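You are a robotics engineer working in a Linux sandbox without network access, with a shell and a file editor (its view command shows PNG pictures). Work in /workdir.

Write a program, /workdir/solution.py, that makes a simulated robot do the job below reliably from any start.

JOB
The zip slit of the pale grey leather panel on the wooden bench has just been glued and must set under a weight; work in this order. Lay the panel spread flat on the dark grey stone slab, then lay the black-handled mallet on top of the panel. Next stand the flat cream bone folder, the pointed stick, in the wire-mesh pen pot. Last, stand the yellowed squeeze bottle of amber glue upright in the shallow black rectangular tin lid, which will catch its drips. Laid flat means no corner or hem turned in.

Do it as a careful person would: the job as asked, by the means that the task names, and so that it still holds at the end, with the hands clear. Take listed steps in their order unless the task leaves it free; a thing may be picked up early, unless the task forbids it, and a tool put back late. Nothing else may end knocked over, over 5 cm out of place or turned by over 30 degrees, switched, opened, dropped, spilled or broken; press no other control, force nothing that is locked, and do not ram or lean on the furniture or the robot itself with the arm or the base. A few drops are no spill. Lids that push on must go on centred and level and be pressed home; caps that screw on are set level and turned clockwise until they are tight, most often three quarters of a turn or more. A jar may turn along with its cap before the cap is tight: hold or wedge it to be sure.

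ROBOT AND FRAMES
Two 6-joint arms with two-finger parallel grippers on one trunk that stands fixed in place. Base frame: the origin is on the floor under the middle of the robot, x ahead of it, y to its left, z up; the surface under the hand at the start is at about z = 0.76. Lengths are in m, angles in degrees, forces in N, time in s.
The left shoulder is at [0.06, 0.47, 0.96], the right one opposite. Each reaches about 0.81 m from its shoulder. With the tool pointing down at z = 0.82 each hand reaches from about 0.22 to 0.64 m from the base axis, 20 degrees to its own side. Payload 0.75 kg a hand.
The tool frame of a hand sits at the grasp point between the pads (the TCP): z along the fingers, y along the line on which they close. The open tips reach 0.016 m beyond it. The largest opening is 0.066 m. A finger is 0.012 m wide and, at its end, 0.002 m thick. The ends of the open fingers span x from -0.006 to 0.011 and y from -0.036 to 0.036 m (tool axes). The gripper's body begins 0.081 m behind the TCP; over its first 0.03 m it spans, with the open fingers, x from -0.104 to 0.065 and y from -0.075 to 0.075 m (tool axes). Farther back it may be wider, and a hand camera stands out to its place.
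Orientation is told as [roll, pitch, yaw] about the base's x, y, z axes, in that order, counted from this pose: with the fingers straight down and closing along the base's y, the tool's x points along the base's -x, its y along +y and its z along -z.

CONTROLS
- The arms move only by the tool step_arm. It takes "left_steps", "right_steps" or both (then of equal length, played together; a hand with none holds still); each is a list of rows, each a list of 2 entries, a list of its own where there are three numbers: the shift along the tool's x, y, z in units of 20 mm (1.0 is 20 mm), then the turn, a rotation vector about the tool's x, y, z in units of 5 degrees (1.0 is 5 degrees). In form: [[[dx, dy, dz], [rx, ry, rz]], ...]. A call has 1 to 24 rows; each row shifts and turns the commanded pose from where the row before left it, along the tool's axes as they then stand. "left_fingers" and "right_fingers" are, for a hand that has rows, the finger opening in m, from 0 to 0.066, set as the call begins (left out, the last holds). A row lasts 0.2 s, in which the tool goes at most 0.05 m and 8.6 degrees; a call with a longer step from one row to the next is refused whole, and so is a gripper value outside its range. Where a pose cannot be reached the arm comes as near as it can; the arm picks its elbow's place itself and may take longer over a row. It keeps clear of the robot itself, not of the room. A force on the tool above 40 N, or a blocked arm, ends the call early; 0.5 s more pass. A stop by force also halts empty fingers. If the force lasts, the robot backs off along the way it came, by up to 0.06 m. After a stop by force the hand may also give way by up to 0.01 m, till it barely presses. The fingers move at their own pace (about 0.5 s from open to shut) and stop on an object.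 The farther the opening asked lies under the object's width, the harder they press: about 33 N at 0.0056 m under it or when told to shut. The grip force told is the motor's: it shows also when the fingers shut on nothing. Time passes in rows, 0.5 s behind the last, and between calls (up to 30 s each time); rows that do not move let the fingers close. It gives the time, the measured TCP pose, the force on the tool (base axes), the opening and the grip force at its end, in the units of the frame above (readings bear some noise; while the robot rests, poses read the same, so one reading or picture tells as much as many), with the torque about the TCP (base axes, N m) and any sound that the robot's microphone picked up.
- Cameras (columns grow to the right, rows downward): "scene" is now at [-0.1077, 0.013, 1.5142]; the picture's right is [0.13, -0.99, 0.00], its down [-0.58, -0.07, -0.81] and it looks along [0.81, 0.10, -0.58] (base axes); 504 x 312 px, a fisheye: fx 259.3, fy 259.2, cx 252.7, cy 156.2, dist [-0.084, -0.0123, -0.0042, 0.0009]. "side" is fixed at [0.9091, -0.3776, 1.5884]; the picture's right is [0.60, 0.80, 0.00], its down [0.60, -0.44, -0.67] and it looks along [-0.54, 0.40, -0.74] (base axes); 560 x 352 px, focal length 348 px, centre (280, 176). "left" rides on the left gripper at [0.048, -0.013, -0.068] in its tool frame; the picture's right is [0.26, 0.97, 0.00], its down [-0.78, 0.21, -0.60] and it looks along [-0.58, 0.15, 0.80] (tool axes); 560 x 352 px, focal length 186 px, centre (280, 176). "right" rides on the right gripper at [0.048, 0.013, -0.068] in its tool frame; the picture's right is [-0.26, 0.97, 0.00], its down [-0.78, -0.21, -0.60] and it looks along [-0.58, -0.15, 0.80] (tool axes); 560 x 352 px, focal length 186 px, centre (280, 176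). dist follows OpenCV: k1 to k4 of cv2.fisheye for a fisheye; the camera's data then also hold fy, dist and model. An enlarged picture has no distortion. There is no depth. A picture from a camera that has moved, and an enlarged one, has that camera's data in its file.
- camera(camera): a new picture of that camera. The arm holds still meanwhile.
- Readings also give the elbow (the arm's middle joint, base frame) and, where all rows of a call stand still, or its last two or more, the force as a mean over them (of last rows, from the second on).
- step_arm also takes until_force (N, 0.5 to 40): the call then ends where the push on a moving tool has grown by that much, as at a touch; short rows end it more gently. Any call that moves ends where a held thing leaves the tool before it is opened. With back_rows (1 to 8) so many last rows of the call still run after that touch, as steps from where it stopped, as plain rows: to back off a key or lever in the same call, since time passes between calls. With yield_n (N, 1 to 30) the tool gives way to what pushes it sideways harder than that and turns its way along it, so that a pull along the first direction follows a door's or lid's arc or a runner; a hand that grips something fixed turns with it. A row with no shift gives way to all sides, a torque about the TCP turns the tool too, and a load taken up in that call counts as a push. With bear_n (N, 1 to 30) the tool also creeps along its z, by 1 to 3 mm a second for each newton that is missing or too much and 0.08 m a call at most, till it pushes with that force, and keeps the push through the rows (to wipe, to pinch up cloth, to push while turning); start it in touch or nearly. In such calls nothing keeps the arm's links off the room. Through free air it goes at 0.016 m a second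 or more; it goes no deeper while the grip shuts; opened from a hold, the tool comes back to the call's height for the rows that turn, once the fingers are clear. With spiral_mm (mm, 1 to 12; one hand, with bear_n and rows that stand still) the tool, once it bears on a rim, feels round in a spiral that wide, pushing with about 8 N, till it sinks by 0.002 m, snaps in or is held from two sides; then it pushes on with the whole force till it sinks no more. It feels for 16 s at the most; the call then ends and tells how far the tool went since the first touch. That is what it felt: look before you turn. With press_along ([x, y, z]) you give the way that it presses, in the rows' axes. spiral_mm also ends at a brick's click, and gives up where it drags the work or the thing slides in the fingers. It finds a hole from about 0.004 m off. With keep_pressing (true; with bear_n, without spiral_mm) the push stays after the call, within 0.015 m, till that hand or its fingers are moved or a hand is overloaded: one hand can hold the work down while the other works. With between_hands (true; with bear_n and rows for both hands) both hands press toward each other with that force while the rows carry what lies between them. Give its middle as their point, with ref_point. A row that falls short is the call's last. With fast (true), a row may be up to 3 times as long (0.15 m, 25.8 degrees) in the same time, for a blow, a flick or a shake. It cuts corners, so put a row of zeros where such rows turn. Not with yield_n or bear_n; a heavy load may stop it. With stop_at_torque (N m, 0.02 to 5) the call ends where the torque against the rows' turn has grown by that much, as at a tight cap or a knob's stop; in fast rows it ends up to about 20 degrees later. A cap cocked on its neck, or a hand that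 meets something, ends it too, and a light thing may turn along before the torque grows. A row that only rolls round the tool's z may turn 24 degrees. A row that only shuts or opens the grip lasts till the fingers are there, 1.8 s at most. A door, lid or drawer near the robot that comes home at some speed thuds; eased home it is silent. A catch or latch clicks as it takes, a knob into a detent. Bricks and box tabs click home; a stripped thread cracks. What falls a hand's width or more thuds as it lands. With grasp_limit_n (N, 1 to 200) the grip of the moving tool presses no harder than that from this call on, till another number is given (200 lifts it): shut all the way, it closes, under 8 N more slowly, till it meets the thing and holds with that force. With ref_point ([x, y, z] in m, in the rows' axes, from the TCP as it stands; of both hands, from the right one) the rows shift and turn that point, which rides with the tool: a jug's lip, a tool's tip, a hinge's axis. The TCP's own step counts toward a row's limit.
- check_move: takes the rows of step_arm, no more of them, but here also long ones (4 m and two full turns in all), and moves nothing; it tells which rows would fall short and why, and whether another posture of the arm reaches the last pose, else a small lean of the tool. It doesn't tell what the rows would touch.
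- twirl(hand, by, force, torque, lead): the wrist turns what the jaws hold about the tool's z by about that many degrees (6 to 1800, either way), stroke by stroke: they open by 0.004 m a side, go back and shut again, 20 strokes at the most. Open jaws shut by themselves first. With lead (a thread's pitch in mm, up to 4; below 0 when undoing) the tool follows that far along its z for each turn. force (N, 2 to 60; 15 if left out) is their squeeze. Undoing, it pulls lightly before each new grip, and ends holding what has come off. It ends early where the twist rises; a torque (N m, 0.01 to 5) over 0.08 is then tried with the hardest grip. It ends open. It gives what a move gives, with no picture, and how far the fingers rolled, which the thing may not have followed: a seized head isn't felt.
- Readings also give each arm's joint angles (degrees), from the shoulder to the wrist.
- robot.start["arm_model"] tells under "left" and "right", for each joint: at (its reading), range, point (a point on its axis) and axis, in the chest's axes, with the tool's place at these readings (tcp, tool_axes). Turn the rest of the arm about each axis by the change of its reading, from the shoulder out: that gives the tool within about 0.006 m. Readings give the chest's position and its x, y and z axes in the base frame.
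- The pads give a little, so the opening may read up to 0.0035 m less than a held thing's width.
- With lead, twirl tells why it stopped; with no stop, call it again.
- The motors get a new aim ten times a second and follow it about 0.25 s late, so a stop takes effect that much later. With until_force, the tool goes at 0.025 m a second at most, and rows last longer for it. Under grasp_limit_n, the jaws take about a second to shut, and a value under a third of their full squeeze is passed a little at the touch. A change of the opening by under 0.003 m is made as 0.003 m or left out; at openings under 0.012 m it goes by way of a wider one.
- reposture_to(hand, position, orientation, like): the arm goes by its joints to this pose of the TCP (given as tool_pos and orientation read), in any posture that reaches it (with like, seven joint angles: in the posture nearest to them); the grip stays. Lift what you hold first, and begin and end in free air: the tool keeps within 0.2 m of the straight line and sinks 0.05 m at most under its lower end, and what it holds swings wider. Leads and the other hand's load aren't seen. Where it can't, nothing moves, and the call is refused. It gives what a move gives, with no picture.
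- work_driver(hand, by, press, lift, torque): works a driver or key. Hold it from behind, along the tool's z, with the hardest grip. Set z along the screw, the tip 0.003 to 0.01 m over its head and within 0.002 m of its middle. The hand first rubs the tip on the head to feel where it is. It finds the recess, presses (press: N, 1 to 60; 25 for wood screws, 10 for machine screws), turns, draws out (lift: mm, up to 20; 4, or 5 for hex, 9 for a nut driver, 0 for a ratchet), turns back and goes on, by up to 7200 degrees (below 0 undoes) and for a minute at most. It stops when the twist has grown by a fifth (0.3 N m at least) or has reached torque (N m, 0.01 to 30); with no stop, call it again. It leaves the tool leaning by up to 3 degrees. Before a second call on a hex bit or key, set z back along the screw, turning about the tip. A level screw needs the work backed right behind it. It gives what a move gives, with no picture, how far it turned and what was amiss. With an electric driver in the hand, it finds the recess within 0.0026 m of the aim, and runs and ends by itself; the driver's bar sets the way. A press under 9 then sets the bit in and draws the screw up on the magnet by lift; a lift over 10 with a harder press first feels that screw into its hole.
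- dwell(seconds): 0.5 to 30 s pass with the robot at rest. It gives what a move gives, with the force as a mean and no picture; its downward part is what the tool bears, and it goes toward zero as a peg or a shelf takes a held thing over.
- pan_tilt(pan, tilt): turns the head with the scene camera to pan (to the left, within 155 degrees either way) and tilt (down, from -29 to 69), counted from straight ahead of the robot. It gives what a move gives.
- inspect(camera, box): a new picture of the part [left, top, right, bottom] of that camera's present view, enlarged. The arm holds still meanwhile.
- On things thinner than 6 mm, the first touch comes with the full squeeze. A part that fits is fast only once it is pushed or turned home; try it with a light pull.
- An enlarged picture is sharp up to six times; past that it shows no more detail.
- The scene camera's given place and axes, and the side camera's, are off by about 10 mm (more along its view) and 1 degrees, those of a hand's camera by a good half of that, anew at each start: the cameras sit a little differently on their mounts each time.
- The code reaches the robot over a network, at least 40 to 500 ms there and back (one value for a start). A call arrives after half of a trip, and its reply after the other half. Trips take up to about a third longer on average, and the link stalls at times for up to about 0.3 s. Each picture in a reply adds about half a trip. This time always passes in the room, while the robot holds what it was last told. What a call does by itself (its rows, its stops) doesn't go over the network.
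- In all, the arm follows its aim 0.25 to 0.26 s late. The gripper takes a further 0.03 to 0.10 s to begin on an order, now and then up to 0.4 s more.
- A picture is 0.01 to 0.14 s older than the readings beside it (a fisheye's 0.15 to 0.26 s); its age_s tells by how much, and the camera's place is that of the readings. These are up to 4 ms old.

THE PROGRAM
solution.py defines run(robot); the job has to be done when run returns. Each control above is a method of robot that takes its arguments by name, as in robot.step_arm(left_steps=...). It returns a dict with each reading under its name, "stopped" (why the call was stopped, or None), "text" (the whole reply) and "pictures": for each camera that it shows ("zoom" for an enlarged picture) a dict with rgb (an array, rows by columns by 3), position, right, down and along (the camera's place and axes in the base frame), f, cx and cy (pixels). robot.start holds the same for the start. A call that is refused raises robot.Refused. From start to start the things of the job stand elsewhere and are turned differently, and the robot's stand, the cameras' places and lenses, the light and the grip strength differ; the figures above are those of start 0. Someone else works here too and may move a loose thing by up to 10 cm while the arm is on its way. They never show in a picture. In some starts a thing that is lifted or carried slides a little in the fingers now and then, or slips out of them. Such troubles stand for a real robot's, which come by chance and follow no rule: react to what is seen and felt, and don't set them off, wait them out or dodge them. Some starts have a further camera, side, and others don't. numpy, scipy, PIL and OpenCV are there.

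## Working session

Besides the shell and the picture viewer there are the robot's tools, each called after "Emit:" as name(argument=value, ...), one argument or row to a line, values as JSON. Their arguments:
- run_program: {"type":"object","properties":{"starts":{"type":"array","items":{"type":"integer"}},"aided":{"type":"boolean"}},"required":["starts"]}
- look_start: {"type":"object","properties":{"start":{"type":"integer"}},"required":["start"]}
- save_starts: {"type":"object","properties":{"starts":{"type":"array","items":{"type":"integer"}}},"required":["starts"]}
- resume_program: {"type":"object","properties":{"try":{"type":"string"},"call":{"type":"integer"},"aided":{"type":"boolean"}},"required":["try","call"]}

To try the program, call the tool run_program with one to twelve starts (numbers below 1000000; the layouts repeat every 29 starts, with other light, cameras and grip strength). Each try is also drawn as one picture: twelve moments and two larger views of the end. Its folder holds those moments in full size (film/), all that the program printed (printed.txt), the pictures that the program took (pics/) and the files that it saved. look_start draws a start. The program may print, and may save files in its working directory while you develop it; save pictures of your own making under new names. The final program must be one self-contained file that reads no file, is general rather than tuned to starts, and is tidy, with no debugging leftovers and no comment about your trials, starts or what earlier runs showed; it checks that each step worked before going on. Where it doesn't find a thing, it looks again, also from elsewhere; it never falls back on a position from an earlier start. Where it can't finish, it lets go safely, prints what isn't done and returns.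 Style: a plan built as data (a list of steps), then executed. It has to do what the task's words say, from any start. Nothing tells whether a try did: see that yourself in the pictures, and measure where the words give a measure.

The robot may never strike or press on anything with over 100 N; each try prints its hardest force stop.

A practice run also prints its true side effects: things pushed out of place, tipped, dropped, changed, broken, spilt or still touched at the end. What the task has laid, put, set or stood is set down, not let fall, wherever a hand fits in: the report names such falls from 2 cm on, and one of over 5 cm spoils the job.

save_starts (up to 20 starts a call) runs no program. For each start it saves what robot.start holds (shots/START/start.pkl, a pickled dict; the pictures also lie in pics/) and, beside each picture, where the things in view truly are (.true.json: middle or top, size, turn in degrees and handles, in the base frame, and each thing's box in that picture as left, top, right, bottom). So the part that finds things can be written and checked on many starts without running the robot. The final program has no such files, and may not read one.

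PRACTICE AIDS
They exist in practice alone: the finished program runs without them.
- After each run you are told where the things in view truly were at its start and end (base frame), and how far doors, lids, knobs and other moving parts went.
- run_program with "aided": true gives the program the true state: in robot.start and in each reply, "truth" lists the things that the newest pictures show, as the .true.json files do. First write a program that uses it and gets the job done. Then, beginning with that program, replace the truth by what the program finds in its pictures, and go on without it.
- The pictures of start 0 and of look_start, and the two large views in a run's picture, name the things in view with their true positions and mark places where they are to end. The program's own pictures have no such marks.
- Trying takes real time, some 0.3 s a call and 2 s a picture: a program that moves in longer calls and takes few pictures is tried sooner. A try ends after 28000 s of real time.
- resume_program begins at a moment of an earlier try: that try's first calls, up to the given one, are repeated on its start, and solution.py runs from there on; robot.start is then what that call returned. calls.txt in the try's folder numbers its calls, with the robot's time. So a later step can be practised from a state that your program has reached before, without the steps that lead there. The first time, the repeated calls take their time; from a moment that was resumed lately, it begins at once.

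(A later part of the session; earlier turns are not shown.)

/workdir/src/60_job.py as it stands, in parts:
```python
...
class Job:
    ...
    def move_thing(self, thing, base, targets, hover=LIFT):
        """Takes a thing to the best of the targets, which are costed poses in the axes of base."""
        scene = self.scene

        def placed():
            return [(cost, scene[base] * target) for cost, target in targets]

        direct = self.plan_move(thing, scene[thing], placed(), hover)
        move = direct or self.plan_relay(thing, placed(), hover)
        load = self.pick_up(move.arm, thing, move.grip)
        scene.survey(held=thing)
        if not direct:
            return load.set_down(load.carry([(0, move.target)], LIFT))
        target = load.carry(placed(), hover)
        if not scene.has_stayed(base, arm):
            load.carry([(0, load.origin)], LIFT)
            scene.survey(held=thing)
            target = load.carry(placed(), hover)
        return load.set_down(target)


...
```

```bash
cd /workdir && sed -i 's/if not scene.has_stayed(base, arm):/if not scene.has_stayed(base, move.arm):/' src/60_job.py && cat src/10_core.py src/20_arm.py && cat dev/plantest.py
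```

```text
from collections import namedtuple
from heapq import heappop, heappush
from itertools import islice, product

import cv2
import numpy as np
from scipy.ndimage import gaussian_filter1d
from scipy.optimize import least_squares
from scipy.spatial import ConvexHull
from scipy.spatial.transform import Rotation

BENCH_Z = 0.76
UP = np.array([0.0, 0.0, 1.0])
FINGERS_DOWN = np.diag([-1.0, 1.0, -1.0])
FULL_OPEN = 0.066
TIP_REACH = 0.0155
PAD_DEPTH = 0.009
STILL = [[0.0, 0.0, 0.0], [0.0, 0.0, 0.0]]


class Failed(Exception):
    """A step did not work."""


class Moved(Failed):
    """A thing is not where it was last seen."""


# ---------------------------------------------------------------- geometry

def first(pair):
    return pair[0]


def vec(*values):
    return np.array(values, float)


def unit(v):
    return v / np.linalg.norm(v)


def heading(degrees):
    return vec(np.cos(np.radians(degrees)), np.sin(np.radians(degrees)), 0)


def bearing(v):
    return float(np.degrees(np.arctan2(v[1], v[0])))


def wrap(degrees, period=360):
    return (degrees + period / 2) % period - period / 2


def rot_x(degrees):
    c, s, _ = heading(degrees)
    return np.array([[1, 0, 0], [0, c, -s], [0, s, c]])


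def rot_y(degrees):
    c, s, _ = heading(degrees)
    return np.array([[c, 0, s], [0, 1, 0], [-s, 0, c]])


def rot_z(degrees):
    c, s, _ = heading(degrees)
    return np.array([[c, -s, 0], [s, c, 0], [0, 0, 1]])


def rot_about(turn):
    return Rotation.from_rotvec(turn, degrees=True).as_matrix()


def turn_of(matrix):
    return Rotation.from_matrix(matrix).as_rotvec(degrees=True)


class Pose:
    """A place p and axes R (as columns)."""

    def __init__(self, p, R=None):
        self.p = np.array(p, float)
        self.R = np.eye(3) if R is None else R

    def __mul__(self, other):
        return Pose(self.p + self.R @ other.p, self.R @ other.R)

    def inverse(self):
        return Pose(-self.R.T @ self.p, self.R.T)

    def apply(self, points):
        return np.asarray(points, float) @ self.R.T + self.p

    def shifted(self, shift):
        return Pose(self.p + shift, self.R)

    def backed(self, distance):
        return self.shifted(-distance * self.R[:, 2])

    def at_height(self, z):
        return Pose([self.p[0], self.p[1], z], self.R)

    def toward(self, other, share):
        turn = turn_of(self.R.T @ other.R)
        return Pose(self.p + share * (other.p - self.p), self.R @ rot_about(share * turn))

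    def gap(self, other):
        """Distance (m) and angle (degrees) to another pose."""
        return np.linalg.norm(other.p - self.p), np.linalg.norm(turn_of(self.R.T @ other.R))


# ---------------------------------------------------------------- arms

class Linkage:
    """Closed-form kinematics of one arm: waist, shoulder, elbow and a three-joint wrist."""

    MOVING = [0, 1, 3, 4, 5, 6]

    def __init__(self, model, chest):
        points = np.array(model["point"]) + chest
        mirror = np.sign(model["axis"][0][2])
        self.signs = vec(mirror, 1, 1, mirror, 1, mirror)
        self.limits = np.array(model["range"])[self.MOVING]
        self.shoulder = points[1]
        upper = points[3] - points[1]
        self.upper = np.linalg.norm(upper)
        self.fore = np.linalg.norm(points[5] - points[3])
        self.hand = np.linalg.norm(np.array(model["tcp"]) + chest - points[5])
        outward = upper @ heading(mirror * model["at"][0])
        self.crook = np.degrees(np.arctan2(outward, upper[2])) - model["at"][1]

    def elbow(self, q):
        return self.shoulder + self.upper * (rot_z(q[0]) @ rot_y(q[1] + self.crook))[:, 2]

    def wrist(self, q):
        return self.elbow(q) + self.fore * (rot_z(q[0]) @ rot_y(q[1] + q[2]))[:, 2]

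    def forward(self, q):
        R = rot_z(q[0]) @ rot_y(q[1] + q[2]) @ rot_z(q[3]) @ rot_y(q[4]) @ rot_z(q[5])
        return Pose(self.wrist(q) + self.hand * R[:, 2], R)

    def inverse(self, pose):
        """Joint angles with the elbow up, or None beyond the arm's length."""
        wrist = pose.p - self.hand * pose.R[:, 2] - self.shoulder
        cosine = (wrist @ wrist - self.upper ** 2 - self.fore ** 2) / (2 * self.upper * self.fore)
        if abs(cosine) > 1:
            return None
        bend = np.arccos(cosine)
        lean = np.arctan2(np.hypot(wrist[0], wrist[1]), wrist[2])
        lean -= np.arctan2(self.fore * np.sin(bend), self.upper + self.fore * cosine)
        waist = bearing(wrist)
        M = (rot_z(waist) @ rot_y(np.degrees(lean + bend))).T @ pose.R
        return vec(waist, np.degrees(lean) - self.crook, np.degrees(bend) + self.crook,
                   bearing(M[:, 2]), np.degrees(np.arccos(np.clip(M[2, 2], -1, 1))),
                   bearing([-M[2, 0], M[2, 1]]))


STRETCHED = 62  # below this elbow reading the arm counts as nearly straight


def rod(start, end, count):
    """A row of balls between two, each given as x, y, z and radius in mm."""
    return np.linspace(start, end, count) / 1000


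# Half a finger, from the face of its pad, and the gripper's body, in the tool's axes
FINGER_BALLS = np.vstack([rod((2, 3, 11, 4), (7, 8, -14, 8), 5),
                          rod((8, 9.5, -20, 9.5), (18, 13, -66, 13), 6)])
BODY_BALLS = np.vstack([rod((-22, -58, -90, 18), (-22, 58, -90, 18), 8),
                        rod((12, -58, -90, 18), (12, 58, -90, 18), 8),
                        rod((52, -13, -84, 16), (52, 13, -84, 16), 3),
                        rod((-92, 0, -118, 32), (-45, 0, -118, 32), 3),
                        rod((0, 0, -120, 40), (0, 0, -200, 40), 4)])


def rows_between(start, end, least=0):
    count = int(max(least, *np.divide(start.gap(end), (0.048, 8.4)))) + 1
    stops = [start.toward(end, share) for share in np.linspace(0, 1, count + 1)]
    changes = [before.inverse() * after for before, after in zip(stops, stops[1:])]
    return [[(change.p / 0.02).tolist(), (turn_of(change.R) / 5).tolist()] for change in changes]


class Arm:
    """One arm, commanded in true poses: its joint offsets are taken out of the readings."""

    def __init__(self, robot, side):
        self.robot, self.side = robot, side
        self.sign = 1 if side == "left" else -1
        self.linkage = Linkage(robot.start["arm_model"][side], robot.start["chest position"])
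        self.offsets = np.zeros(6)
        self.mount_error = np.zeros(6)
        self.ways = np.zeros(6)
        self.misses = []
        self.note(robot.start)

    def note(self, reply):
        def reading(name):
            return reply[f"{self.side}_{name}"]

        angles = Rotation.from_euler("xyz", reading("orientation"), degrees=True)
        self.read = Pose(reading("tool_pos"), angles.as_matrix() @ FINGERS_DOWN)
        self.read_joints = self.linkage.inverse(self.read)
        if self.read_joints is None:
            told = np.array(reading("joint angles"))
            self.read_joints = told[Linkage.MOVING] * self.linkage.signs
        self.opening = reading("gripper_width")
        self.squeeze = reading("grip_force")
        self.force = np.array(reading("ft_force"))
        self.reply = reply

    @property
    def pose(self):
        return self.linkage.forward(self.read_joints + self.offsets)

    @property
    def holding(self):
        return self.opening > 0.0008 and self.squeeze > 2

    def reach(self, pose):
        return np.linalg.norm((pose.p - self.linkage.shoulder)[:2])

    def leeway(self, pose):
        """Degrees left before a joint's limit or a straight elbow or wrist; below 0 out of reach."""
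        q = self.linkage.inverse(pose)
        if q is None:
            return -np.inf
        q = q - self.offsets
        low, high = self.linkage.limits.T
        return min(*np.minimum(q - low, high - q) * (1, 3, 1, 1, 1, 0.5), q[2] - 18, q[4] - 5)

    def balls(self, pose, opening):
        """Balls (x, y, z, radius) that fill the fingers, the hand and the arm at this pose."""
        finger = FINGER_BALLS + (0, opening / 2, 0, 0)
        hand = np.vstack([finger * (x, y, 1, 1) for x in (-1, 1) for y in (-1, 1)] + [BODY_BALLS])
        hand[:, :3] = pose.apply(hand[:, :3])
        q = self.linkage.inverse(pose)
        if q is None:
            return hand
        elbow, shoulder = vec(*self.linkage.elbow(q), 0.05), vec(*self.linkage.shoulder, 0.05)
        return np.vstack([hand, np.linspace(hand[-1], elbow, 8), np.linspace(elbow, shoulder, 8)])

    def swing(self, start, goal, step=0.04, turn=7.0):
        """Poses from start to goal with all joints turning evenly, or None if out of range."""
        if self.leeway(goal) < 0:
            return None
        ends = [self.linkage.inverse(pose) for pose in (start, goal)]
        samples = [self.linkage.forward(q) for q in np.linspace(*ends, 9)]
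        gaps = np.array([a.gap(b) for a, b in zip(samples, samples[1:])]) / (step, turn)
        count = int(8 * gaps.max()) + 1
        return [self.linkage.forward(q) for q in np.linspace(*ends, count + 1)[1:]]

    def line(self, start, goal, step=0.04, turn=7.0, bulge=0.0, margin=0):
        """Poses along a straight or bulging way from start to goal, or None if the arm can't follow."""
        short = turn_of(start.R.T @ goal.R)
        angle = np.linalg.norm(short)
        ways = [short] if angle < 30 else [short, short * (angle - 360) / angle]
        length = np.linalg.norm(goal.p - start.p + 3 * bulge)
        for way in ways:
            count = int(max(length / step, np.linalg.norm(way) / turn)) + 1
            poses = [Pose(start.p + s * (goal.p - start.p) + 4 * s * (1 - s) * bulge,
                          start.R @ rot_about(s * way))
                     for s in np.linspace(0, 1, count + 1)[1:]]
            if all(self.leeway(pose) > margin for pose in poses):
                joints = [self.linkage.inverse(pose) for pose in poses]
                if np.all(abs(np.diff(joints, axis=0)) < 60):
                    return poses
        return None

    def staggered(self, poses):
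        """The same way, but with shoulder and elbow taking turns where the arm is nearly straight.

        There the friction of both, turning against each other, would read as a hard push.
        """
        path = []
        for start, end in zip([self.pose] + poses, poses):
            ends = np.array([self.linkage.inverse(start), self.linkage.inverse(end)])
            shoulder, elbow = (ends[1] - ends[0])[1:3]
            limit = STRETCHED if elbow > 0 else STRETCHED - 12
            if shoulder * elbow > 0 or abs(elbow) < 2 or ends[:, 2].min() > limit:
                path.append(end)
                continue
            marks, joints = np.linspace(*ends, int(abs(shoulder) / 4) + 2), []
            for before, after in zip(marks, marks[1:]):
                corner = (before + after) / 2
                corner[1:3] = np.minimum(before, after)[1:3]
                joints += [*np.linspace(before, corner, 4)[1:], *np.linspace(corner, after, 4)[1:]]
            for index, q in enumerate(joints, 1):
                axes = start.toward(end, index / len(joints)).R
                path.append(Pose(self.linkage.wrist(q), axes).backed(-self.linkage.hand))
        return path

    def rows_through(self, poses):
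        """Rows along these poses.

        A joint that turns back is led by most of its friction's slack, and the shoulder raises
        a load slowly where it is far out.
        """
        rows, last, before, lead = [], self.read, self.read_joints, np.zeros(6)
        for pose in self.staggered(poses):
            q = self.linkage.inverse(pose) - self.offsets
            ways = np.sign(q - before) * (abs(q - before) > 0.05)
            if q[2] < STRETCHED and ways[1] * ways[2] == 0:
                ways[1:3] = ways[1] + ways[2]
            ways = np.where(ways, ways, self.ways)
            reach = self.reach(pose.backed(self.linkage.hand))
            lead += (ways - self.ways) * vec(0.08, 2.1 * reach, 1.1 * reach, 0.1, 0.25, 0.1)
            aim = self.linkage.forward(q + lead)
            hoist = (before[1] - q[1]) / np.interp(self.reach(pose), (0.45, 0.62), (4, 1))
            rows += rows_between(last, aim, self.holding * hoist)
            last, before, self.ways = aim, q, ways
        return rows

    def play(self, rows, opening=None, **options):
        """Runs the rows; gives the reason if they were stopped."""
        if opening is not None:
            options[f"{self.side}_fingers"] = opening
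        for at in range(0, len(rows), 24):
            options[f"{self.side}_steps"] = rows[at:at + 24]
            reply = self.robot.step_arm(**options)
            self.note(reply)
            if reply["stopped"]:
                self.ways = np.zeros(6)
                return reply["stopped"]
        return None

    def follow(self, poses, **options):
        """Goes along the poses. A stop of the nearly straight arm may be mere friction: it goes on."""
        for _ in range(4):
            stopped = self.play(self.rows_through(poses), **options)
            if not stopped:
                return
            if "force" not in stopped or self.read_joints[2] > STRETCHED + 8:
                break
            gaps = [np.dot(self.pose.gap(pose), (1, 0.003)) for pose in poses]
            poses = poses[np.argmin(gaps):]
        raise Failed(stopped.split(";")[0])

    def move(self, goal, step=0.04, turn=7.0, **options):
        poses = self.line(self.pose, goal, step, turn, margin=-5)
        if poses is None:
            raise Failed(f"the {self.side} hand cannot reach {goal.p.round(3)}")
        self.follow(poses, **options)

    def press(self, force):
        """Bears down with this force, evenly on both fingertips."""
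        for _ in range(10):
            tilt = np.degrees(self.pose.R[2, 1])
            if abs(tilt) < 0.12 and self.force[2] > force - 2:
                break
            sink = np.clip((force - self.force[2]) / 2500, -0.003, 0.005)
            self.play([[(-sink / 0.02 * self.pose.R[2]).tolist(), [1.3 * tilt / 5, 0, 0]]])

    def fingers(self, opening, **options):
        return self.play([STILL] * 5, opening, **options)

    def check_hold(self, thing):
        if not self.holding:
            raise Failed(f"the {thing.name} is not in the {self.side} hand")


def move_both(arms, goals):
    lines = [arm.line(arm.pose, goal) or arm.swing(arm.pose, goal) or []
             for arm, goal in zip(arms, goals)]
    rows = [arm.rows_through(line) for arm, line in zip(arms, lines)]
    count = max(map(len, rows))
    rows = [r + [STILL] * (count - len(r)) for r in rows]
    for at in range(0, count, 24):
        reply = arms[0].robot.step_arm(
            **{f"{arm.side}_steps": r[at:at + 24] for arm, r in zip(arms, rows)})
        for arm in arms:
            arm.note(reply)
import sys,time,pickle; sys.path.insert(0,'/workdir/dev')
from common import *
for f in sorted(glob.glob('/workdir/src/*.py')): exec(compile(open(f).read(),f,'exec'))
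np.set_printoptions(precision=2,suppress=True,linewidth=220)
NAMES={SLAB:'granite slab',PANEL:'bag panel in work',LID:'lift-off lid of the ink pad',POT:'pen pot',BOTTLE:'used glue bottle',MALLET:'two-faced mallet',FOLDER:'blunt bone folder'}
class Fake:
    def __init__(s,st): s.start=st; s.Refused=KeyError
LOG=[]
def follow(a,poses,**o):
    if poses: a.read_joints=a.linkage.inverse(poses[-1]); a.read=poses[-1]
def play(a,rows,*r,**k):
    P=a.pose
    for d,t in rows: P=P*Pose(0.02*np.array(d))
    if P.gap(a.pose)[0]>0: LOG.append('drag%d>%d'%(100*a.reach(a.pose),100*a.reach(P)))
    follow(a,[P])
Arm.follow=follow; Arm.play=play; Arm.press=Arm.check_hold=lambda *a,**k:None
Arm.touch=lambda a,g,f: a.move(g)
Eyes.__init__=lambda *a:None
Scene.survey=lambda *a,**k:None; Scene.has_stayed=lambda *a:True; Scene.confirm=lambda s,t,*a:s[t]; Scene.grip_seen=lambda s,t,a,g:g
def tilt(P): return round(np.degrees(np.arccos(np.clip(-P.R[2,2],-1,1))))
def spots(job,thing,near):
    S=[vec(x,y,.76) for x in np.arange(.3,.8,.03) for y in np.arange(-.4,.45,.03)]; w=np.linalg.norm(thing.corners[:,:2],axis=1).max()+.02
    return sorted([p for p in S if clearance(np.array([[*p[:2],.77,0]]),job.scene.poses)>w],key=lambda p:np.linalg.norm(p-near))
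Job.free_spots=spots
_rf=Job.reach_for
def rf(job,a,t,g,*r,**k): LOG.append('%s%d/%d'%(a.side[0],tilt(g),abs(np.degrees(g.R[2,1])))); _rf(job,a,t,g,*r,**k)
Job.reach_for=rf
_bm=best_move
def best_move(sc,t,H,*a):
    m=_bm(sc,t,H,*a)
    if m and len(H)==1 and H[0][0]==0: LOG.append('h%d n%d t%d'%(100*(max((p*m.grip.inverse()).apply(t.corners)[:,2].min() for p in m.route)-.76),len(m.route),tilt(m.route[-1])))
    return m
rng=np.random.default_rng(int(sys.argv[2]) if len(sys.argv)>2 else 0)
for s in eval(sys.argv[1]):
    rng=np.random.default_rng(s+100*int(sys.argv[2]) if len(sys.argv)>2 else 0); T=truth(s); T.setdefault(NAMES[LID],dict(centre=[.47,-.3],yaw=90)); job=Job(Fake(start(s))); sc=job.scene; out=[]
    for t in THINGS: tr=T[NAMES[t]]; sc.poses[t]=level([*tr['centre'][:2],.76],tr.get('yaw',9)+90*(t in(MALLET,PANEL)))
    for t in THINGS: sc.support[t]=1
    if len(sys.argv)>2:
        for t in (MALLET,FOLDER,BOTTLE,POT,LID) if int(sys.argv[2])<10 else [FOLDER]:
            if t in (POT,LID) and rng.random()<.6: continue
            for _ in range(20):
                P=sc[t].shifted(heading(rng.uniform(0,360))*rng.uniform(.04,.1))*level([0,0,0],rng.uniform(-25,25))
                if P.p[0]>.24 and clearance(np.pad(P.apply(t.skin),((0,0),(0,1))),sc.without(t))>.012: sc.poses[t]=P; break
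    for a in job.arms: a.follow([rest_pose(a)])
    t0=time.time()
    for st in PLAN if len(sys.argv)<3 or int(sys.argv[2])<10 else PLAN[1:4]:
        LOG.clear()
        try:
            if st is not PLAN[1] or len(sys.argv)<3: st.do(job); job.rest()
            if st.things[0] is PANEL: sc.poses[PANEL]=panel_target(sc)
            elif sc[st.things[0]].p[2]<.761: LOG.append('RELAY'); st.do(job); job.rest()
        except Failed as e:
            LOG.append('FAIL '+str(e)+str([(sc[t].p[:2].round(3).tolist(),round(bearing(sc[t].R[:,0]))) for t in st.things])); pickle.dump({t.name:(p.p,p.R) for t,p in sc.poses.items()},open('/tmp/f_%d_%s_%s.pkl'%(s,sys.argv[-1],st.things[0].name[-6:]),'wb'))
            for a in job.arms: a.follow([rest_pose(a)])
        out.append(' '.join(LOG))
    print(s,' | '.join(out),'%.0fs'%(time.time()-t0),flush=True)
```

```bash
cd /workdir && cat src/40_things.py src/50_scene.py
```

```text
# ---------------------------------------------------------------- shapes of the things

# Ranges of lightness, warmth and green tint, as logarithms counted from those of the wood
ANY = ((-9, 9), (-9, 9), (-9, 9))
GREY = ((-1.3, 0.05), (-0.7, -0.35), (-0.2, 0.0))
PALE = ((-0.05, 0.5), (-0.8, -0.5), (-0.2, 0.0))
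BLACK = ((-3, -0.45), (-0.8, -0.25), (-0.25, 0.03))
CREAM = ((-0.6, 0.5), (-0.48, -0.22), (-0.15, 0.02))
YELLOWED = ((-0.6, 0.3), (-0.48, -0.08), (-0.12, 0.1))
AMBER = ((-1.6, -0.6), (-0.05, 0.8), (-0.08, 0.1))


def likeness(colours, ranges):
    """1 for colours within the ranges, falling to 0 outside them."""
    ranges = np.asarray(ranges, np.float32)
    beyond = np.maximum(ranges[..., 0] - colours, colours - ranges[..., 1])
    return np.clip(1 - (beyond / np.float32([0.3, 0.15, 0.08])).max(axis=-1), 0, 1)


def rounded(half_x, half_y, radius):
    """Corners of a rectangle with rounded corners."""
    angles = np.radians(np.arange(7.5, 360, 15))
    ring = np.column_stack([np.cos(angles), np.sin(angles)])
    return np.sign(ring) * (half_x - radius, half_y - radius) + radius * ring


def prism(outline, low, high):
    return np.array([(x, y, z) for x, y in outline for z in (low, high)])


def turned(profile, axis=2):
    """Corners of a round body; the profile lists places along its axis with their radii."""
    corners = [(x, y, place) for place, r in profile for x, y in rounded(r, r, r)]
    return np.roll(corners, axis + 1, axis=1)


class Piece:
    """A convex part of a thing, from corners in mm."""

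    def __init__(self, corners, colour, opaque=True):
        self.corners, self.colour, self.opaque = corners / 1000, colour, opaque
        faces = np.unique(ConvexHull(self.corners).equations.round(5), axis=0)
        self.normals, self.depths = faces[:, :3], faces[:, 3]

    def distance(self, points):
        return (points @ self.normals.T + self.depths).max(axis=-1)

    def hides(self, points, eye):
        outside = points @ self.normals.T + self.depths + 0.0002
        rate = (eye - points) @ self.normals.T + 1e-12
        enter = np.where(rate < 0, -outside / rate, 0).max(axis=1)
        return enter < np.where(rate > 0, -outside / rate, 1).min(axis=1)

    def outline(self, eye, spacing):
        """Points along the silhouette as seen from eye, and their outward normals."""
        middle = self.corners.mean(axis=0)
        ahead = unit(middle - eye)
        across = unit(np.cross(ahead, (0.1, 0.99, 0.01)))
        local = (self.corners - eye) @ np.column_stack([across, np.cross(ahead, across), ahead])
        hull = cv2.convexHull(np.float32(1000 * local[:, :2] / local[:, 2:]), returnPoints=False)
        ring = self.corners[hull.ravel()]
        sides = np.roll(ring, -1, axis=0) - ring
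        normals = np.cross(sides, ring - eye) / np.linalg.norm(ring - eye, axis=1)[:, None]
        lengths = np.linalg.norm(normals, axis=1) + 1e-12
        normals *= (np.sign(np.sum(normals * (ring - middle), axis=1)) / lengths)[:, None]
        ends = np.cumsum(lengths)
        marks = np.arange(spacing / 2, ends[-1], spacing)
        side = np.searchsorted(ends, marks)
        shares = 1 - (ends[side] - marks) / lengths[side]
        return ring[side] + shares[:, None] * sides[side], normals[side]


class Thing:
    """A thing's shape, with the origin under its middle and x along it.

    The search for it starts from the colour of its first piece. It looks the same again after
    a turn by period degrees.
    """

    def __init__(self, name, period, *pieces):
        self.name, self.period, self.pieces = name, period, pieces
        self.corners = np.vstack([piece.corners for piece in pieces])
        self.middle = (self.corners.min(axis=0) + self.corners.max(axis=0)) / 2
        self.radius = np.linalg.norm(self.corners - self.middle, axis=1).max()
        self.skin = np.vstack([self.outline(Pose([0, 0, 0]), eye, 0.012)[0] for eye in np.eye(3)])

    def distance(self, pose, points):
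        local = pose.inverse().apply(points)
        return np.min([piece.distance(local) for piece in self.pieces], axis=0)

    def hides(self, pose, points, eye, even_faintly=True):
        points, eye = pose.inverse().apply(points), pose.inverse().apply(eye)
        return np.any([piece.hides(points, eye) for piece in self.pieces
                       if piece.opaque or even_faintly], axis=0)

    def outline(self, pose, eye, spacing):
        """Points on the edges seen from eye, their outward normals and the colours inside."""
        parts = [piece.outline(pose.inverse().apply(eye), spacing) for piece in self.pieces]
        colours = np.repeat([piece.colour for piece in self.pieces],
                            [len(points) for points, _ in parts], axis=0)
        points, normals = (np.vstack(part) for part in zip(*parts))
        points, normals = pose.apply(points), normals @ pose.R.T
        shown = ~self.hides(pose, points, eye, even_faintly=False)
        return points[shown], normals[shown], colours[shown]


SLAB = Thing("slab", 90,
             Piece(prism(rounded(99, 99, 0), 28.5, 29.5), GREY),
             Piece(prism(rounded(99.5, 99.5, 0), 1, 28.5), GREY))
PANEL = Thing("panel", 360,
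              Piece(prism(rounded(85, 5.5, 0) + (0, -31), 1.5, 2), BLACK),
              Piece(prism(rounded(104.5, 69.5, 25), 0, 2), PALE))
MALLET = Thing("mallet", 360,
               Piece(turned([(-124, 4.5), (-119, 8.5), (-55, 12.5), (-20, 10.5), (9.5, 9)], 0)
                     * (1, 1, 0.75) + (0, 0, 13), BLACK),
               Piece(turned([(5, 7), (100, 7)], 0) * (1, 1, 0.7) + (0, 0, 15), GREY),
               Piece(turned([(-42, 10), (-37, 15), (37, 15), (42, 10)], 1) + (109, 0, 16), ANY))
FOLDER = Thing("folder", 360,
               Piece(prism([(-74, -9), (-74, 9), (48, -10.5), (48, 10.5), (75, -1), (75, 1)], 3, 6),
                     CREAM))
POT = Thing("pen pot", 1,
            Piece(turned([(0, 38.5), (6, 38.5)]), GREY),
            Piece(turned([(93, 40), (96, 40)]), GREY, opaque=False),
            Piece(turned([(0, 38.5), (96, 40)]), ANY, opaque=False))
BOTTLE = Thing("glue bottle", 1,
               Piece(turned([(103.5, 15.5), (118.5, 15.5)]), YELLOWED),
               Piece(turned([(118, 6), (171, 1.5)]), YELLOWED),
               Piece(turned([(0, 27.5), (4, 30.5), (12, 30.5)]), AMBER),
               Piece(turned([(0, 27.5), (4, 30.5), (82, 31), (93, 25), (105, 14)]), ANY))
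LID = Thing("tin lid", 180,
            Piece(prism(rounded(55.5, 37.5, 3), 9, 9.5), BLACK),
            Piece(prism(rounded(56, 38, 3), 0, 9), BLACK))
THINGS = (SLAB, PANEL, POT, BOTTLE, LID, MALLET, FOLDER)
BASE_PLATE = Piece(prism(rounded(175, 700, 0), 700, 834), ANY)

SLAB_TOP = BENCH_Z + 0.03
FLOOR_THICKNESS = 0.004
PANEL_THICKNESS = 0.002
MALLET_BALANCE = vec(0.06, 0, 0.015)
MALLET_HEAD = vec(0.109, 0, 0.016)
SLIT_SIDE = -0.031
PINCH_SPOT = vec(0.085, 0.012, PANEL_THICKNESS)
FOLDER_HALF = 0.0745

# Places along the long things, and how far their undersides are off level ground there (mm)
UNDERSIDES = {MALLET: [(-119, 4), (-55, 0), (10, 3), (15, 8), (95, 8), (105, 0), (110, 0)],
              FOLDER: [(-70, 0), (70, 0)]}


# ---------------------------------------------------------------- finding things in pictures

# How far (mm) and by how much (degrees) a thing may be off its guessed pose, in its own axes
RESTING = vec(20, 20, 0.01, 0.01, 0.01, 10)
TILTED = vec(10, 10, 2, 8, 8, 0.01)
HELD = {MALLET: vec(4, 1, 1, 3, 3, 0.7), FOLDER: vec(4, 0.5, 0.5, 1, 3, 0.5),
        BOTTLE: vec(1, 1, 3, 3, 3, 1)}


def in_sight(view, points, others):
    """Which of the points neither the robot nor the other things hide."""
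    shown = view.shows(points) & ~BASE_PLATE.hides(points, view.pose.p)
    for thing, pose in others.items():
        shown &= ~thing.hides(pose, points, view.pose.p)
    return shown


def best_match(thing, views, poses, shifts, slack):
    """The score and the pose at which the outline fits best, of all poses with all shifts."""
    matches = []
    for pose in poses:
        scores = []
        for view in views:
            points, normals, colours = thing.outline(pose, view.pose.p, thing.radius / 9)
            inner, outer = (view.colours_at(shifts[:, None] + points + side * normals)
                            for side in (-slack, slack))
            contrast = np.linalg.norm(inner - outer, axis=-1)
            score = likeness(inner, colours) * (1 - 0.4 * likeness(outer, colours))
            scores.append(score * contrast / (contrast + 0.1) * view.shows(points))
        totals = np.hstack(scores).mean(axis=1)
        matches.append((totals.max(), pose.shifted(shifts[totals.argmax()])))
    return max(matches, key=first)


def guesses(thing, view, area):
    """Scored poses at which a thing may rest within an area of the Grid."""
    stride = 4
    anchor = thing.pieces[0].corners.mean(axis=0)
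    cells = np.dstack(np.meshgrid(*(np.arange(0, n, stride) for n in Grid.SHAPE[::-1])))
    places = Grid.places(cells, BENCH_Z + anchor[2])
    likely = likeness(view.colours_at(places), thing.pieces[0].colour) > 0.7
    count, labels = cv2.connectedComponents(np.uint8(likely & area[::stride, ::stride]))
    found = []
    for label in range(1, count):
        spots = places[labels == label]
        if len(spots) < 12:
            continue
        middle = spots.mean(axis=0)
        poses = [Pose(middle - rot_z(yaw) @ anchor, rot_z(yaw)) for yaw in range(0, thing.period, 5)]
        found.append(best_match(thing, [view], poses, spots - middle, 0.004))
    return found


def nearest_edges(view, points, normals, colours, reach):
    """How far along each normal the likeliest edge lies, and how clear it is (0 to 1)."""
    step = 0.0005
    offsets = np.arange(-reach - 0.003, reach + 0.003 + step / 2, step)
    profiles = view.colours_at(points[:, None] + offsets[:, None] * normals[:, None])
    contrast = np.linalg.norm(gaussian_filter1d(profiles, 1.8, axis=1, order=1), axis=-1) * 6
    before, at, after = contrast[:, 5:-7], contrast[:, 6:-6], contrast[:, 7:-5]
    offsets = offsets[6:-6]
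    clear = (at > before) * (at >= after) * at ** 2 / (at ** 2 + 0.07 ** 2)
    clear *= 0.3 + 0.7 * likeness(profiles[:, 2:-10], colours[:, None])
    merit = clear * (1 - 0.5 * likeness(profiles[:, 10:-2], colours[:, None]))
    best = np.arange(len(points)), (merit * (1 - 0.5 * (offsets / reach) ** 2)).argmax(axis=1)
    shift = np.clip(peak_shift(before[best], at[best], after[best]), -1, 1)
    return offsets[best[1]] + step * shift, clear[best]


def fit(thing, pose, views, spread, others, pivot=(0, 0, 0)):
    """The pose near a guess at which the thing's edges lie on those in the pictures.

    Also gives the share of the edges in sight that were found: NaN if too few are in sight.
    """
    error, pivot = np.zeros(6), Pose(pivot)
    for reach in (0.007, 0.005, 0.003, 0.0025):
        current = nudged(pose * pivot, error) * pivot.inverse()
        parts, expected = [], 0
        for view in views:
            points, normals, colours = thing.outline(current, view.pose.p, 0.003)
            expected += len(points) / len(views)
            shown = in_sight(view, points, others)
            if shown.any():
                edge = points[shown], normals[shown]
                parts.append((*edge, *nearest_edges(view, *edge, colours[shown], reach)))
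        if sum(len(part[0]) for part in parts) < 0.3 * expected:
            return pose, np.nan
        points, normals, offsets, clear = (np.concatenate(part) for part in zip(*parts))
        normals = normals @ current.R
        levers = (current * pivot).inverse().apply(points)
        slopes = np.hstack([normals, np.radians(1000) * np.cross(levers, normals)])
        change = np.zeros(6)
        for scale in np.geomspace(1000 * reach, 0.8, 6):
            weights = 0.2 * clear ** 2 / (1 + ((1000 * offsets - slopes @ change) / scale) ** 2)
            change = np.linalg.solve(slopes.T * weights @ slopes + np.diag(spread ** -2),
                                     slopes.T * weights @ (1000 * offsets) - error * spread ** -2)
        error += change
    return nudged(pose * pivot, error) * pivot.inverse(), float(np.mean(clear > 0.4))


# ---------------------------------------------------------------- keeping track of the things

LEVEL_AXES = np.eye(3)[:2]


def lattice(reach, step, *axes):
    """All shifts along these axes, in steps, out to reach either way."""
    marks = np.arange(-reach, reach + step / 2, step)
    return np.array(list(product(marks, repeat=len(axes)))) @ np.array(axes)


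def turned_about(pose, point, turn):
    pivot = Pose(point, rot_about(turn))
    return pivot * pose.shifted(-pivot.p)


def level(place, yaw):
    return Pose(place, rot_z(yaw))


def leaning_folder(yaw, lean, gap=0.0):
    """The folder's pose in the pot's axes: its point on the floor, its face this far from the rim."""
    foot = 0.092 * np.tan(np.radians(lean)) - 0.033 + gap
    return (level([0, 0, 0], yaw) * Pose([foot, 0, FLOOR_THICKNESS], rot_y(90 - lean))
            * Pose([-FOLDER_HALF, 0, -0.0035]))


class Draped(Thing):
    """The panel's shape, bent to follow the heights that a function gives."""

    def __init__(self, heights):
        self.heights = heights
        super().__init__(PANEL.name, PANEL.period, *PANEL.pieces)

    def outline(self, pose, eye, spacing):
        points, normals, colours = PANEL.outline(pose, eye, spacing)
        points[:, 2] += self.heights(points) - pose.p[2]
        return points, normals, colours


class Scene:
    """Where the things were last seen, and what share of their edges was found (their support)."""

    def __init__(self, arms, eyes):
        self.arms, self.eyes = arms, eyes
        self.poses, self.support = {}, {}
        self.top_view = self.bench = None

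    def __getitem__(self, thing):
        if thing not in self.poses:
            raise Failed(f"the {thing.name} was not found")
        return self.poses[thing]

    def without(self, *things):
        return {thing: pose for thing, pose in self.poses.items() if thing not in things}

    def inset(self, thing, point):
        """How far a point lies inside a thing's outline, seen from above."""
        if thing not in self.poses:
            return np.full(np.shape(point)[:-1], -np.inf)
        piece = thing.pieces[-1]
        walls = abs(piece.normals[:, 2]) < 0.5
        local = self[thing].inverse().apply(point) * (1, 1, 0)
        return -(local @ piece.normals[walls].T + piece.depths[walls]).max(axis=-1)

    def ground(self, thing, points):
        """The height of what would bear a thing at these points."""
        heights = BENCH_Z + 0 * points[..., 0]
        if thing in (MALLET, FOLDER, BOTTLE):
            heights += (SLAB_TOP - BENCH_Z) * (self.inset(SLAB, points) > 0)
            in_lid = self.inset(LID, points) > 0
            heights += (FLOOR_THICKNESS if thing is BOTTLE else LID.corners[:, 2].max()) * in_lid
            heights += PANEL_THICKNESS * (self.inset(PANEL, points) > 0)
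< truncated lines 325-380 >
...AB))

    def locate_in_pot(self, expected):
        """Looks for the folder leaning in the pen pot: a smooth cream stripe across the mesh."""
        poses = [self[POT] * leaning_folder(yaw, lean) * Pose([0, side / 1000, 0])
                 for yaw, lean, side in product(range(0, 360, 5), range(7, 37, 4), range(-12, 13, 6))]
        line = np.linspace((-0.065, 0, 0.004), (-0.005, 0, 0.004), 61)
        colours = self.top_view.colours_at(np.array([pose.apply(line) for pose in poses]))
        smooth = np.linalg.norm(colours[:, 2:] - colours[:, :-2], axis=-1) < 0.03
        scores = np.mean(smooth & (likeness(colours[:, 1:-1], CREAM) > 0.5), axis=1)
        if scores.max() > (0.45 if expected else 0.68):
            self.poses[FOLDER], self.support[FOLDER] = poses[scores.argmax()], 0

    def folder_is_in_pot(self):
        if FOLDER not in self.poses:
            return False
        foot, top = sorted(self[FOLDER].apply([[-FOLDER_HALF, 0, 0], [FOLDER_HALF, 0, 0]]),
                           key=lambda end: end[2])
        return self.inset(POT, foot) > -0.012 and foot[2] < BENCH_Z + 0.02 < top[2] - 0.08

    def locate_folded(self):
        """Takes the largest broad pale patch around the slab for a panel that has lost its shape."""
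        places = self[SLAB].p + lattice(0.3, 0.002, *LEVEL_AXES).reshape(301, 301, 3)
        places[..., 2] = self.drape(places)
        pale = np.uint8(likeness(self.top_view.colours_at(places), PALE) > 0.9)
        broad = cv2.morphologyEx(cv2.medianBlur(pale, 9), cv2.MORPH_OPEN,
                                 cv2.getStructuringElement(cv2.MORPH_ELLIPSE, (23, 23)))
        count, labels = cv2.connectedComponents(broad)
        if count > 1:
            spots = max((places[labels == label] for label in range(1, count)), key=len)
            middle = spots.mean(axis=0)
            along = np.linalg.eigh(np.cov(spots[:, :2].T))[1][:, 1]
            pose = level(middle, bearing(along)) * Pose([0, -PINCH_SPOT[1], 0])
            self.poses[PANEL], self.support[PANEL] = pose.at_height(spots[:, 2].max()), 0

    def face_shows_all_round(self):
        """Whether the panel's face is seen all along its rim, with no corner or hem turned in."""
        rim, normals = PANEL.pieces[-1].outline(9 * UP, 0.004)
        points = self[PANEL].apply(rim - 0.01 * normals)
        colours = self.top_view.colours_at(points[None])[0]
        odd = np.linalg.norm(colours - np.median(colours, axis=0), axis=1) > 0.3
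        odd &= in_sight(self.top_view, points, self.without(PANEL))
        return self.support[PANEL] > 0 and np.convolve(np.tile(odd, 2), np.ones(10)).max() < 8

    def has_room(self, thing, pose):
        """Whether a thing could be at this pose without lying inside one of the others."""
        points = pose.apply(thing.skin)
        return all(np.mean(other.distance(place, points) < -0.004) < 0.15
                   for other, place in self.without(thing).items())

    def search(self, thing, view, area):
        found = guesses(thing, view, area)
        if thing is LID and BOTTLE in self.poses:
            under = [level(self[BOTTLE].p, yaw).at_height(BENCH_Z) for yaw in range(0, 180, 5)]
            found.append(best_match(LID, [view], under, lattice(0.024, 0.004, *LEVEL_AXES), 0.004))
        for score, guess in sorted(found, key=first, reverse=True)[:3]:
            if score > 0.43 and self.locate(thing, guess, [view]):
                if self.has_room(thing, self[thing]):
                    return True
                del self.poses[thing]
        return False

    def survey(self, held=None):
        """Looks over the whole bench. A thing that an arm hides is taken to be where it was."""
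        self.top_view = Grid.mosaic(self.eyes.survey())
        wood = cv2.erode(np.uint8(bare_wood(self.top_view.rgb)), np.ones((9, 9), np.uint8))
        self.bench = cv2.fillConvexPoly(wood * 0, cv2.convexHull(cv2.findNonZero(wood)), 1) > 0
        self.bench &= Grid.within(vec(0.25, -0.1, 0), 0.7)
        was_in_pot = self.folder_is_in_pot()
        for thing, pose in self.without(held).items():
            if held and self.stays(thing, [self.top_view], 0.7):
                continue
            doubtful = pose.R[2, 2] < 0.9 or not self.support[thing]
            if doubtful or self.locate(thing, pose, [self.top_view]) is False:
                del self.poses[thing]
        for thing in THINGS:
            if thing is FOLDER and thing not in self.poses and POT in self.poses:
                self.locate_in_pot(was_in_pot)
            if thing not in self.poses:
                self.search(thing, self.top_view, self.bench)
            if thing is PANEL and thing not in self.poses and SLAB in self.poses:
                self.locate_folded()

    def views_of(self, thing, pose, arm):
        return [self.eyes.head(pose.apply(thing.middle), thing.radius + 0.04), self.eyes.hand(arm)]

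    def confirm(self, thing, arm):
        """The thing's pose, from a fresh look with the head and a hand."""
        pose = self[thing]
        if self.support[thing] and self.locate(thing, pose, self.views_of(thing, pose, arm)) is False:
            raise Moved(f"the {thing.name} is no longer where it was")
        return self[thing]

    def stays(self, thing, views, share):
        """Whether a thing still has this share of its support where it was last seen, or is hidden."""
        _, support = fit(thing, self[thing], views, RESTING / 100, self.without(thing))
        return np.isnan(support) or support >= share * self.support[thing]

    def has_stayed(self, thing, arm):
        return self.stays(thing, self.views_of(thing, self[thing], arm), 0.5)

    def grip_seen(self, thing, arm, grip):
        """The tool's pose on the thing that it holds, as the cameras show it now."""
        tool, others = arm.pose, self.without(thing)
        guess, pads = tool * grip.inverse(), grip.backed(-PAD_DEPTH).p
        views = self.views_of(thing, guess, arm)
        pose, support = fit(thing, guess, views, HELD[thing], others, pads)
        if support < 0.85:
            poses = [turned_about(guess, guess.apply(pads), angle * tool.R[:, 1])
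                     for angle in range(-42, 43, 3)]
            shifts = lattice(0.03, 0.002, guess.R[:, 2 if thing is BOTTLE else 0])
            slid = fit(thing, best_match(thing, views, poses, shifts, 0.003)[1], views, HELD[thing],
                       others, pads)
            if slid[1] > support + 0.1:
                pose, support = slid
        return pose.inverse() * tool if support > 0.6 else grip


# ---------------------------------------------------------------- planning

APPROACH = 0.05
LIFT = 0.03
HOIST_REACH = 0.62
RISE_COST = 800


def as_balls(points):
    return np.pad(points, ((0, 0), (0, 1)))


def clearance(balls, obstacles):
    """The narrowest gap between these balls and the things or the robot's base."""
    middles, radii = balls[:, :3], balls[:, 3]
    gaps = [np.min(BASE_PLATE.distance(middles) - radii)]
    for thing, pose in obstacles.items():
        near = np.linalg.norm(middles - pose.apply(thing.middle), axis=1) < thing.radius + 0.1
        if near.any():
            gaps.append(np.min(thing.distance(pose, middles[near]) - radii[near]))
    return min(gaps)


def awkwardness(arm, pose, opening, obstacles):
    """The cost of gripping or letting go at this pose; infinite where it can't be done."""
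    stops = pose, pose.backed(APPROACH / 2), pose.backed(APPROACH), pose.shifted(1.5 * LIFT * UP)
    leeway = min(map(arm.leeway, stops)) if arm.leeway(pose) > 1 else 0
    if leeway < 1:
        return np.inf
    balls = np.vstack([arm.balls(stop, opening) for stop in stops])
    body = balls[balls[:, 3] > 0.015]
    gap = min(clearance(balls, obstacles), np.min(body[:, 2] - body[:, 3]) - BENCH_Z)
    if gap < 0.002:
        return np.inf
    stretch = max(STRETCHED - arm.linkage.inverse(pose)[2], 0)
    misses = sum(np.all(np.less(pose.gap(miss), (0.03, 10))) for miss in arm.misses)
    return (2000 * max(0.02 - gap, 0) + max(22 - leeway, 0) ** 2 / 8 + stretch + stretch ** 2 / 15
            + 100 * misses)


def holds_on(arms, source, grips, opening, obstacles):
    """(cost, arm, grip) for each grip that an arm can take on a thing that lies at source."""
    holds = [(cost + awkwardness(arm, source * grip, opening, obstacles), arm, grip)
             for arm, (cost, grip) in product(arms, grips)]
    return [hold for hold in holds if first(hold) < np.inf]


def placings(holds, source, targets, opening, obstacles):
    """Yields (cost, arm, grip, target) for these costed holds on a thing, the cheapest first."""
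    queue = []
    for (cost, arm, grip), (extra, target) in product(holds, targets):
        heappush(queue, (cost + extra, len(queue), False, arm, grip, target))
    while queue:
        cost, order, complete, arm, grip, target = heappop(queue)
        if complete:
            yield cost, arm, grip, target
            continue
        cost += awkwardness(arm, target * grip, opening, obstacles)
        if cost < np.inf:
            turns = arm.linkage.inverse(target * grip) - arm.linkage.inverse(source * grip)
            cost += 0.15 * abs(turns).sum()
            heappush(queue, (cost, order, True, arm, grip, target))


def raised(arm, pose, height):
    """The pose at this height at least, drawn in toward the shoulder as far as the reach asks."""
    pose = pose.at_height(max(pose.p[2], height))
    inward = heading(bearing(arm.linkage.shoulder - pose.p))
    tries = (pose.shifted(distance * inward) for distance in np.arange(0, 0.2, 0.01))
    return next((pose for pose in tries if arm.leeway(pose) > 1), pose)


def chained(legs):
    return None if None in legs else [pose for leg in legs for pose in leg]


def empty_route(arm, start, goal, obstacles):
    """Poses that take an empty hand over the top of everything."""
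    routes = []
    for height in (0.99, 1.04, 0.94):
        up, over = raised(arm, start, height), raised(arm, goal, height)
        for across in (arm.line, arm.swing):
            poses = chained([arm.line(start, up) or arm.swing(start, up), across(up, over),
                             arm.line(over, goal)])
            if poses:
                gap = clearance(np.vstack([arm.balls(pose, 0.04) for pose in poses]), obstacles)
                routes.append((len(poses) + 3000 * max(0.025 - gap, 0), poses))
    if not routes:
        raise Failed(f"the {arm.side} hand has no way to {goal.p.round(2)}")
    return min(routes, key=first)[1]


def loaded_balls(arm, pose, thing, grip):
    return np.vstack([arm.balls(pose, 0.02), as_balls((pose * grip.inverse()).apply(thing.skin))])


def crossings(arm, start, goal, may_tip):
    """Yields ways from start to goal: straight, curved, and turning only early or only late."""
    aside = heading(bearing(goal.p - start.p) + 90)
    for bulge in (0, 0.05, -0.05, 0.1, -0.1):
        yield arm.line(start, goal, 0.02, 5, bulge * aside)
    if may_tip:
        yield arm.swing(start, goal, 0.02, 5)
    for bulge, axes in product((0, 0.07, -0.07, 0.14, -0.14), (start.R, goal.R)):
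        via = Pose((start.p + goal.p) / 2 + bulge * aside, axes)
        yield chained([arm.line(start, via, 0.02, 5), arm.line(via, goal, 0.02, 5)])


def loaded_route(arm, start, goal, thing, grip, obstacles, most_rise):
    """Poses that carry a thing as low as is clear, or None. Only the folder may tip on the way."""
    def gap_at(pose):
        balls = loaded_balls(arm, pose, thing, grip)
        return min(clearance(balls, obstacles), np.min(balls[:, 2] - balls[:, 3]) - BENCH_Z + 0.008)

    wanted = min(0.028, gap_at(start), gap_at(goal)) - 0.003
    low, high = sorted([start.p[2], goal.p[2]])
    for height in np.arange(low, high + most_rise, 0.02):
        up, over = raised(arm, start, height), raised(arm, goal, height)
        for way in filter(None, crossings(arm, up, over, thing is FOLDER)):
            poses = chained([arm.line(start, up, 0.02), way, arm.line(over, goal, 0.02)])
            if poses and all(gap_at(pose) > wanted for pose in poses):
                return poses
    return None


Move = namedtuple("Move", "arm grip target route")


def best_move(scene, thing, holds, source, targets, hover):
    """How a thing that is held up at source best gets over one of the costed targets, or None."""
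    obstacles = scene.without(thing, PANEL)
    options = placings(holds, source, targets, SNUG[thing], obstacles)
    lowest, best = np.inf, None
    for cost, arm, grip, target in islice(options, 25):
        if cost > lowest - 5:
            break
        start, goal = source * grip, (target * grip).shifted(hover * UP)
        most_rise = min((lowest - cost) / RISE_COST, 0.25)
        route = loaded_route(arm, start, goal, thing, grip, obstacles, most_rise)
        if route:
            rise = max(pose.p[2] for pose in route) - max(start.p[2], goal.p[2])
            lowest, best = cost + RISE_COST * rise, Move(arm, grip, target, route)
    return best


def grip_at(point, yaw, pitch, roll=0):
    """A tool pose that has this point between the middles of the pads.

    The fingers lean toward the bearing yaw by pitch and sideways by roll. Both ways round.
    """
    axes = rot_z(yaw) @ rot_x(roll) @ rot_y(-pitch) @ FINGERS_DOWN
    return [Pose(point, axes @ rot_z(flip)).backed(PAD_DEPTH) for flip in (0, 180)]


def tip_height(grip, opening):
    """The height of the lowest corner of the open fingertips."""
    half = opening / 2 + 0.002
    return grip.apply(list(product((-0.006, 0.006), (-half, half), [TIP_REACH])))[:, 2].min()


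def standoff(thing, grip):
    """How far back from its grip a hand that leans sideways must be to open clear of the ground."""
    return min(tip_height(grip, OPENING[thing]), 0) / grip.R[2, 2]


def low_grips(point, opening, height, pitches, rolls=(0,)):
    """Costed grips across a lying thing, with the fingertips at least this high over its ground."""
    return [(abs(pitch) + 1.5 * abs(roll),
             grip.backed(min(tip_height(grip, opening) - height, 0) / grip.R[2, 2]))
            for pitch in pitches for roll in rolls for grip in grip_at(point, 0, pitch, roll)]


# The fingers' opening on the way in, where they are deepest, and as told for a full squeeze
OPENING = {PANEL: 0.04, MALLET: 0.03, FOLDER: 0.034, BOTTLE: 0.056}
SNUG = {**OPENING, MALLET: 0.019}
SHUT = {MALLET: 0.0, FOLDER: 0.0, BOTTLE: 0.022}
GRIPS = {
    MALLET: low_grips(MALLET_BALANCE, SNUG[MALLET], 0.002, range(-40, 41, 10), range(-40, 41, 8)),
    FOLDER: [(35 - pitch + 1000 * (along + 0.056), grip)
             for pitch in range(-35, 36, 7) for along in (-0.056, -0.04, 0, 0.035)
             for _, grip in low_grips([along, 0, 0.004], SNUG[FOLDER], 0.0005, [pitch])],
    BOTTLE: [(abs(pitch - 20) / 2, grip) for yaw in range(0, 360, 12)
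             for pitch in (10, 22, 34, 46, 56, 64, 72, 80)
             for grip in grip_at([0, 0, 0.113], yaw, pitch)],
}
```

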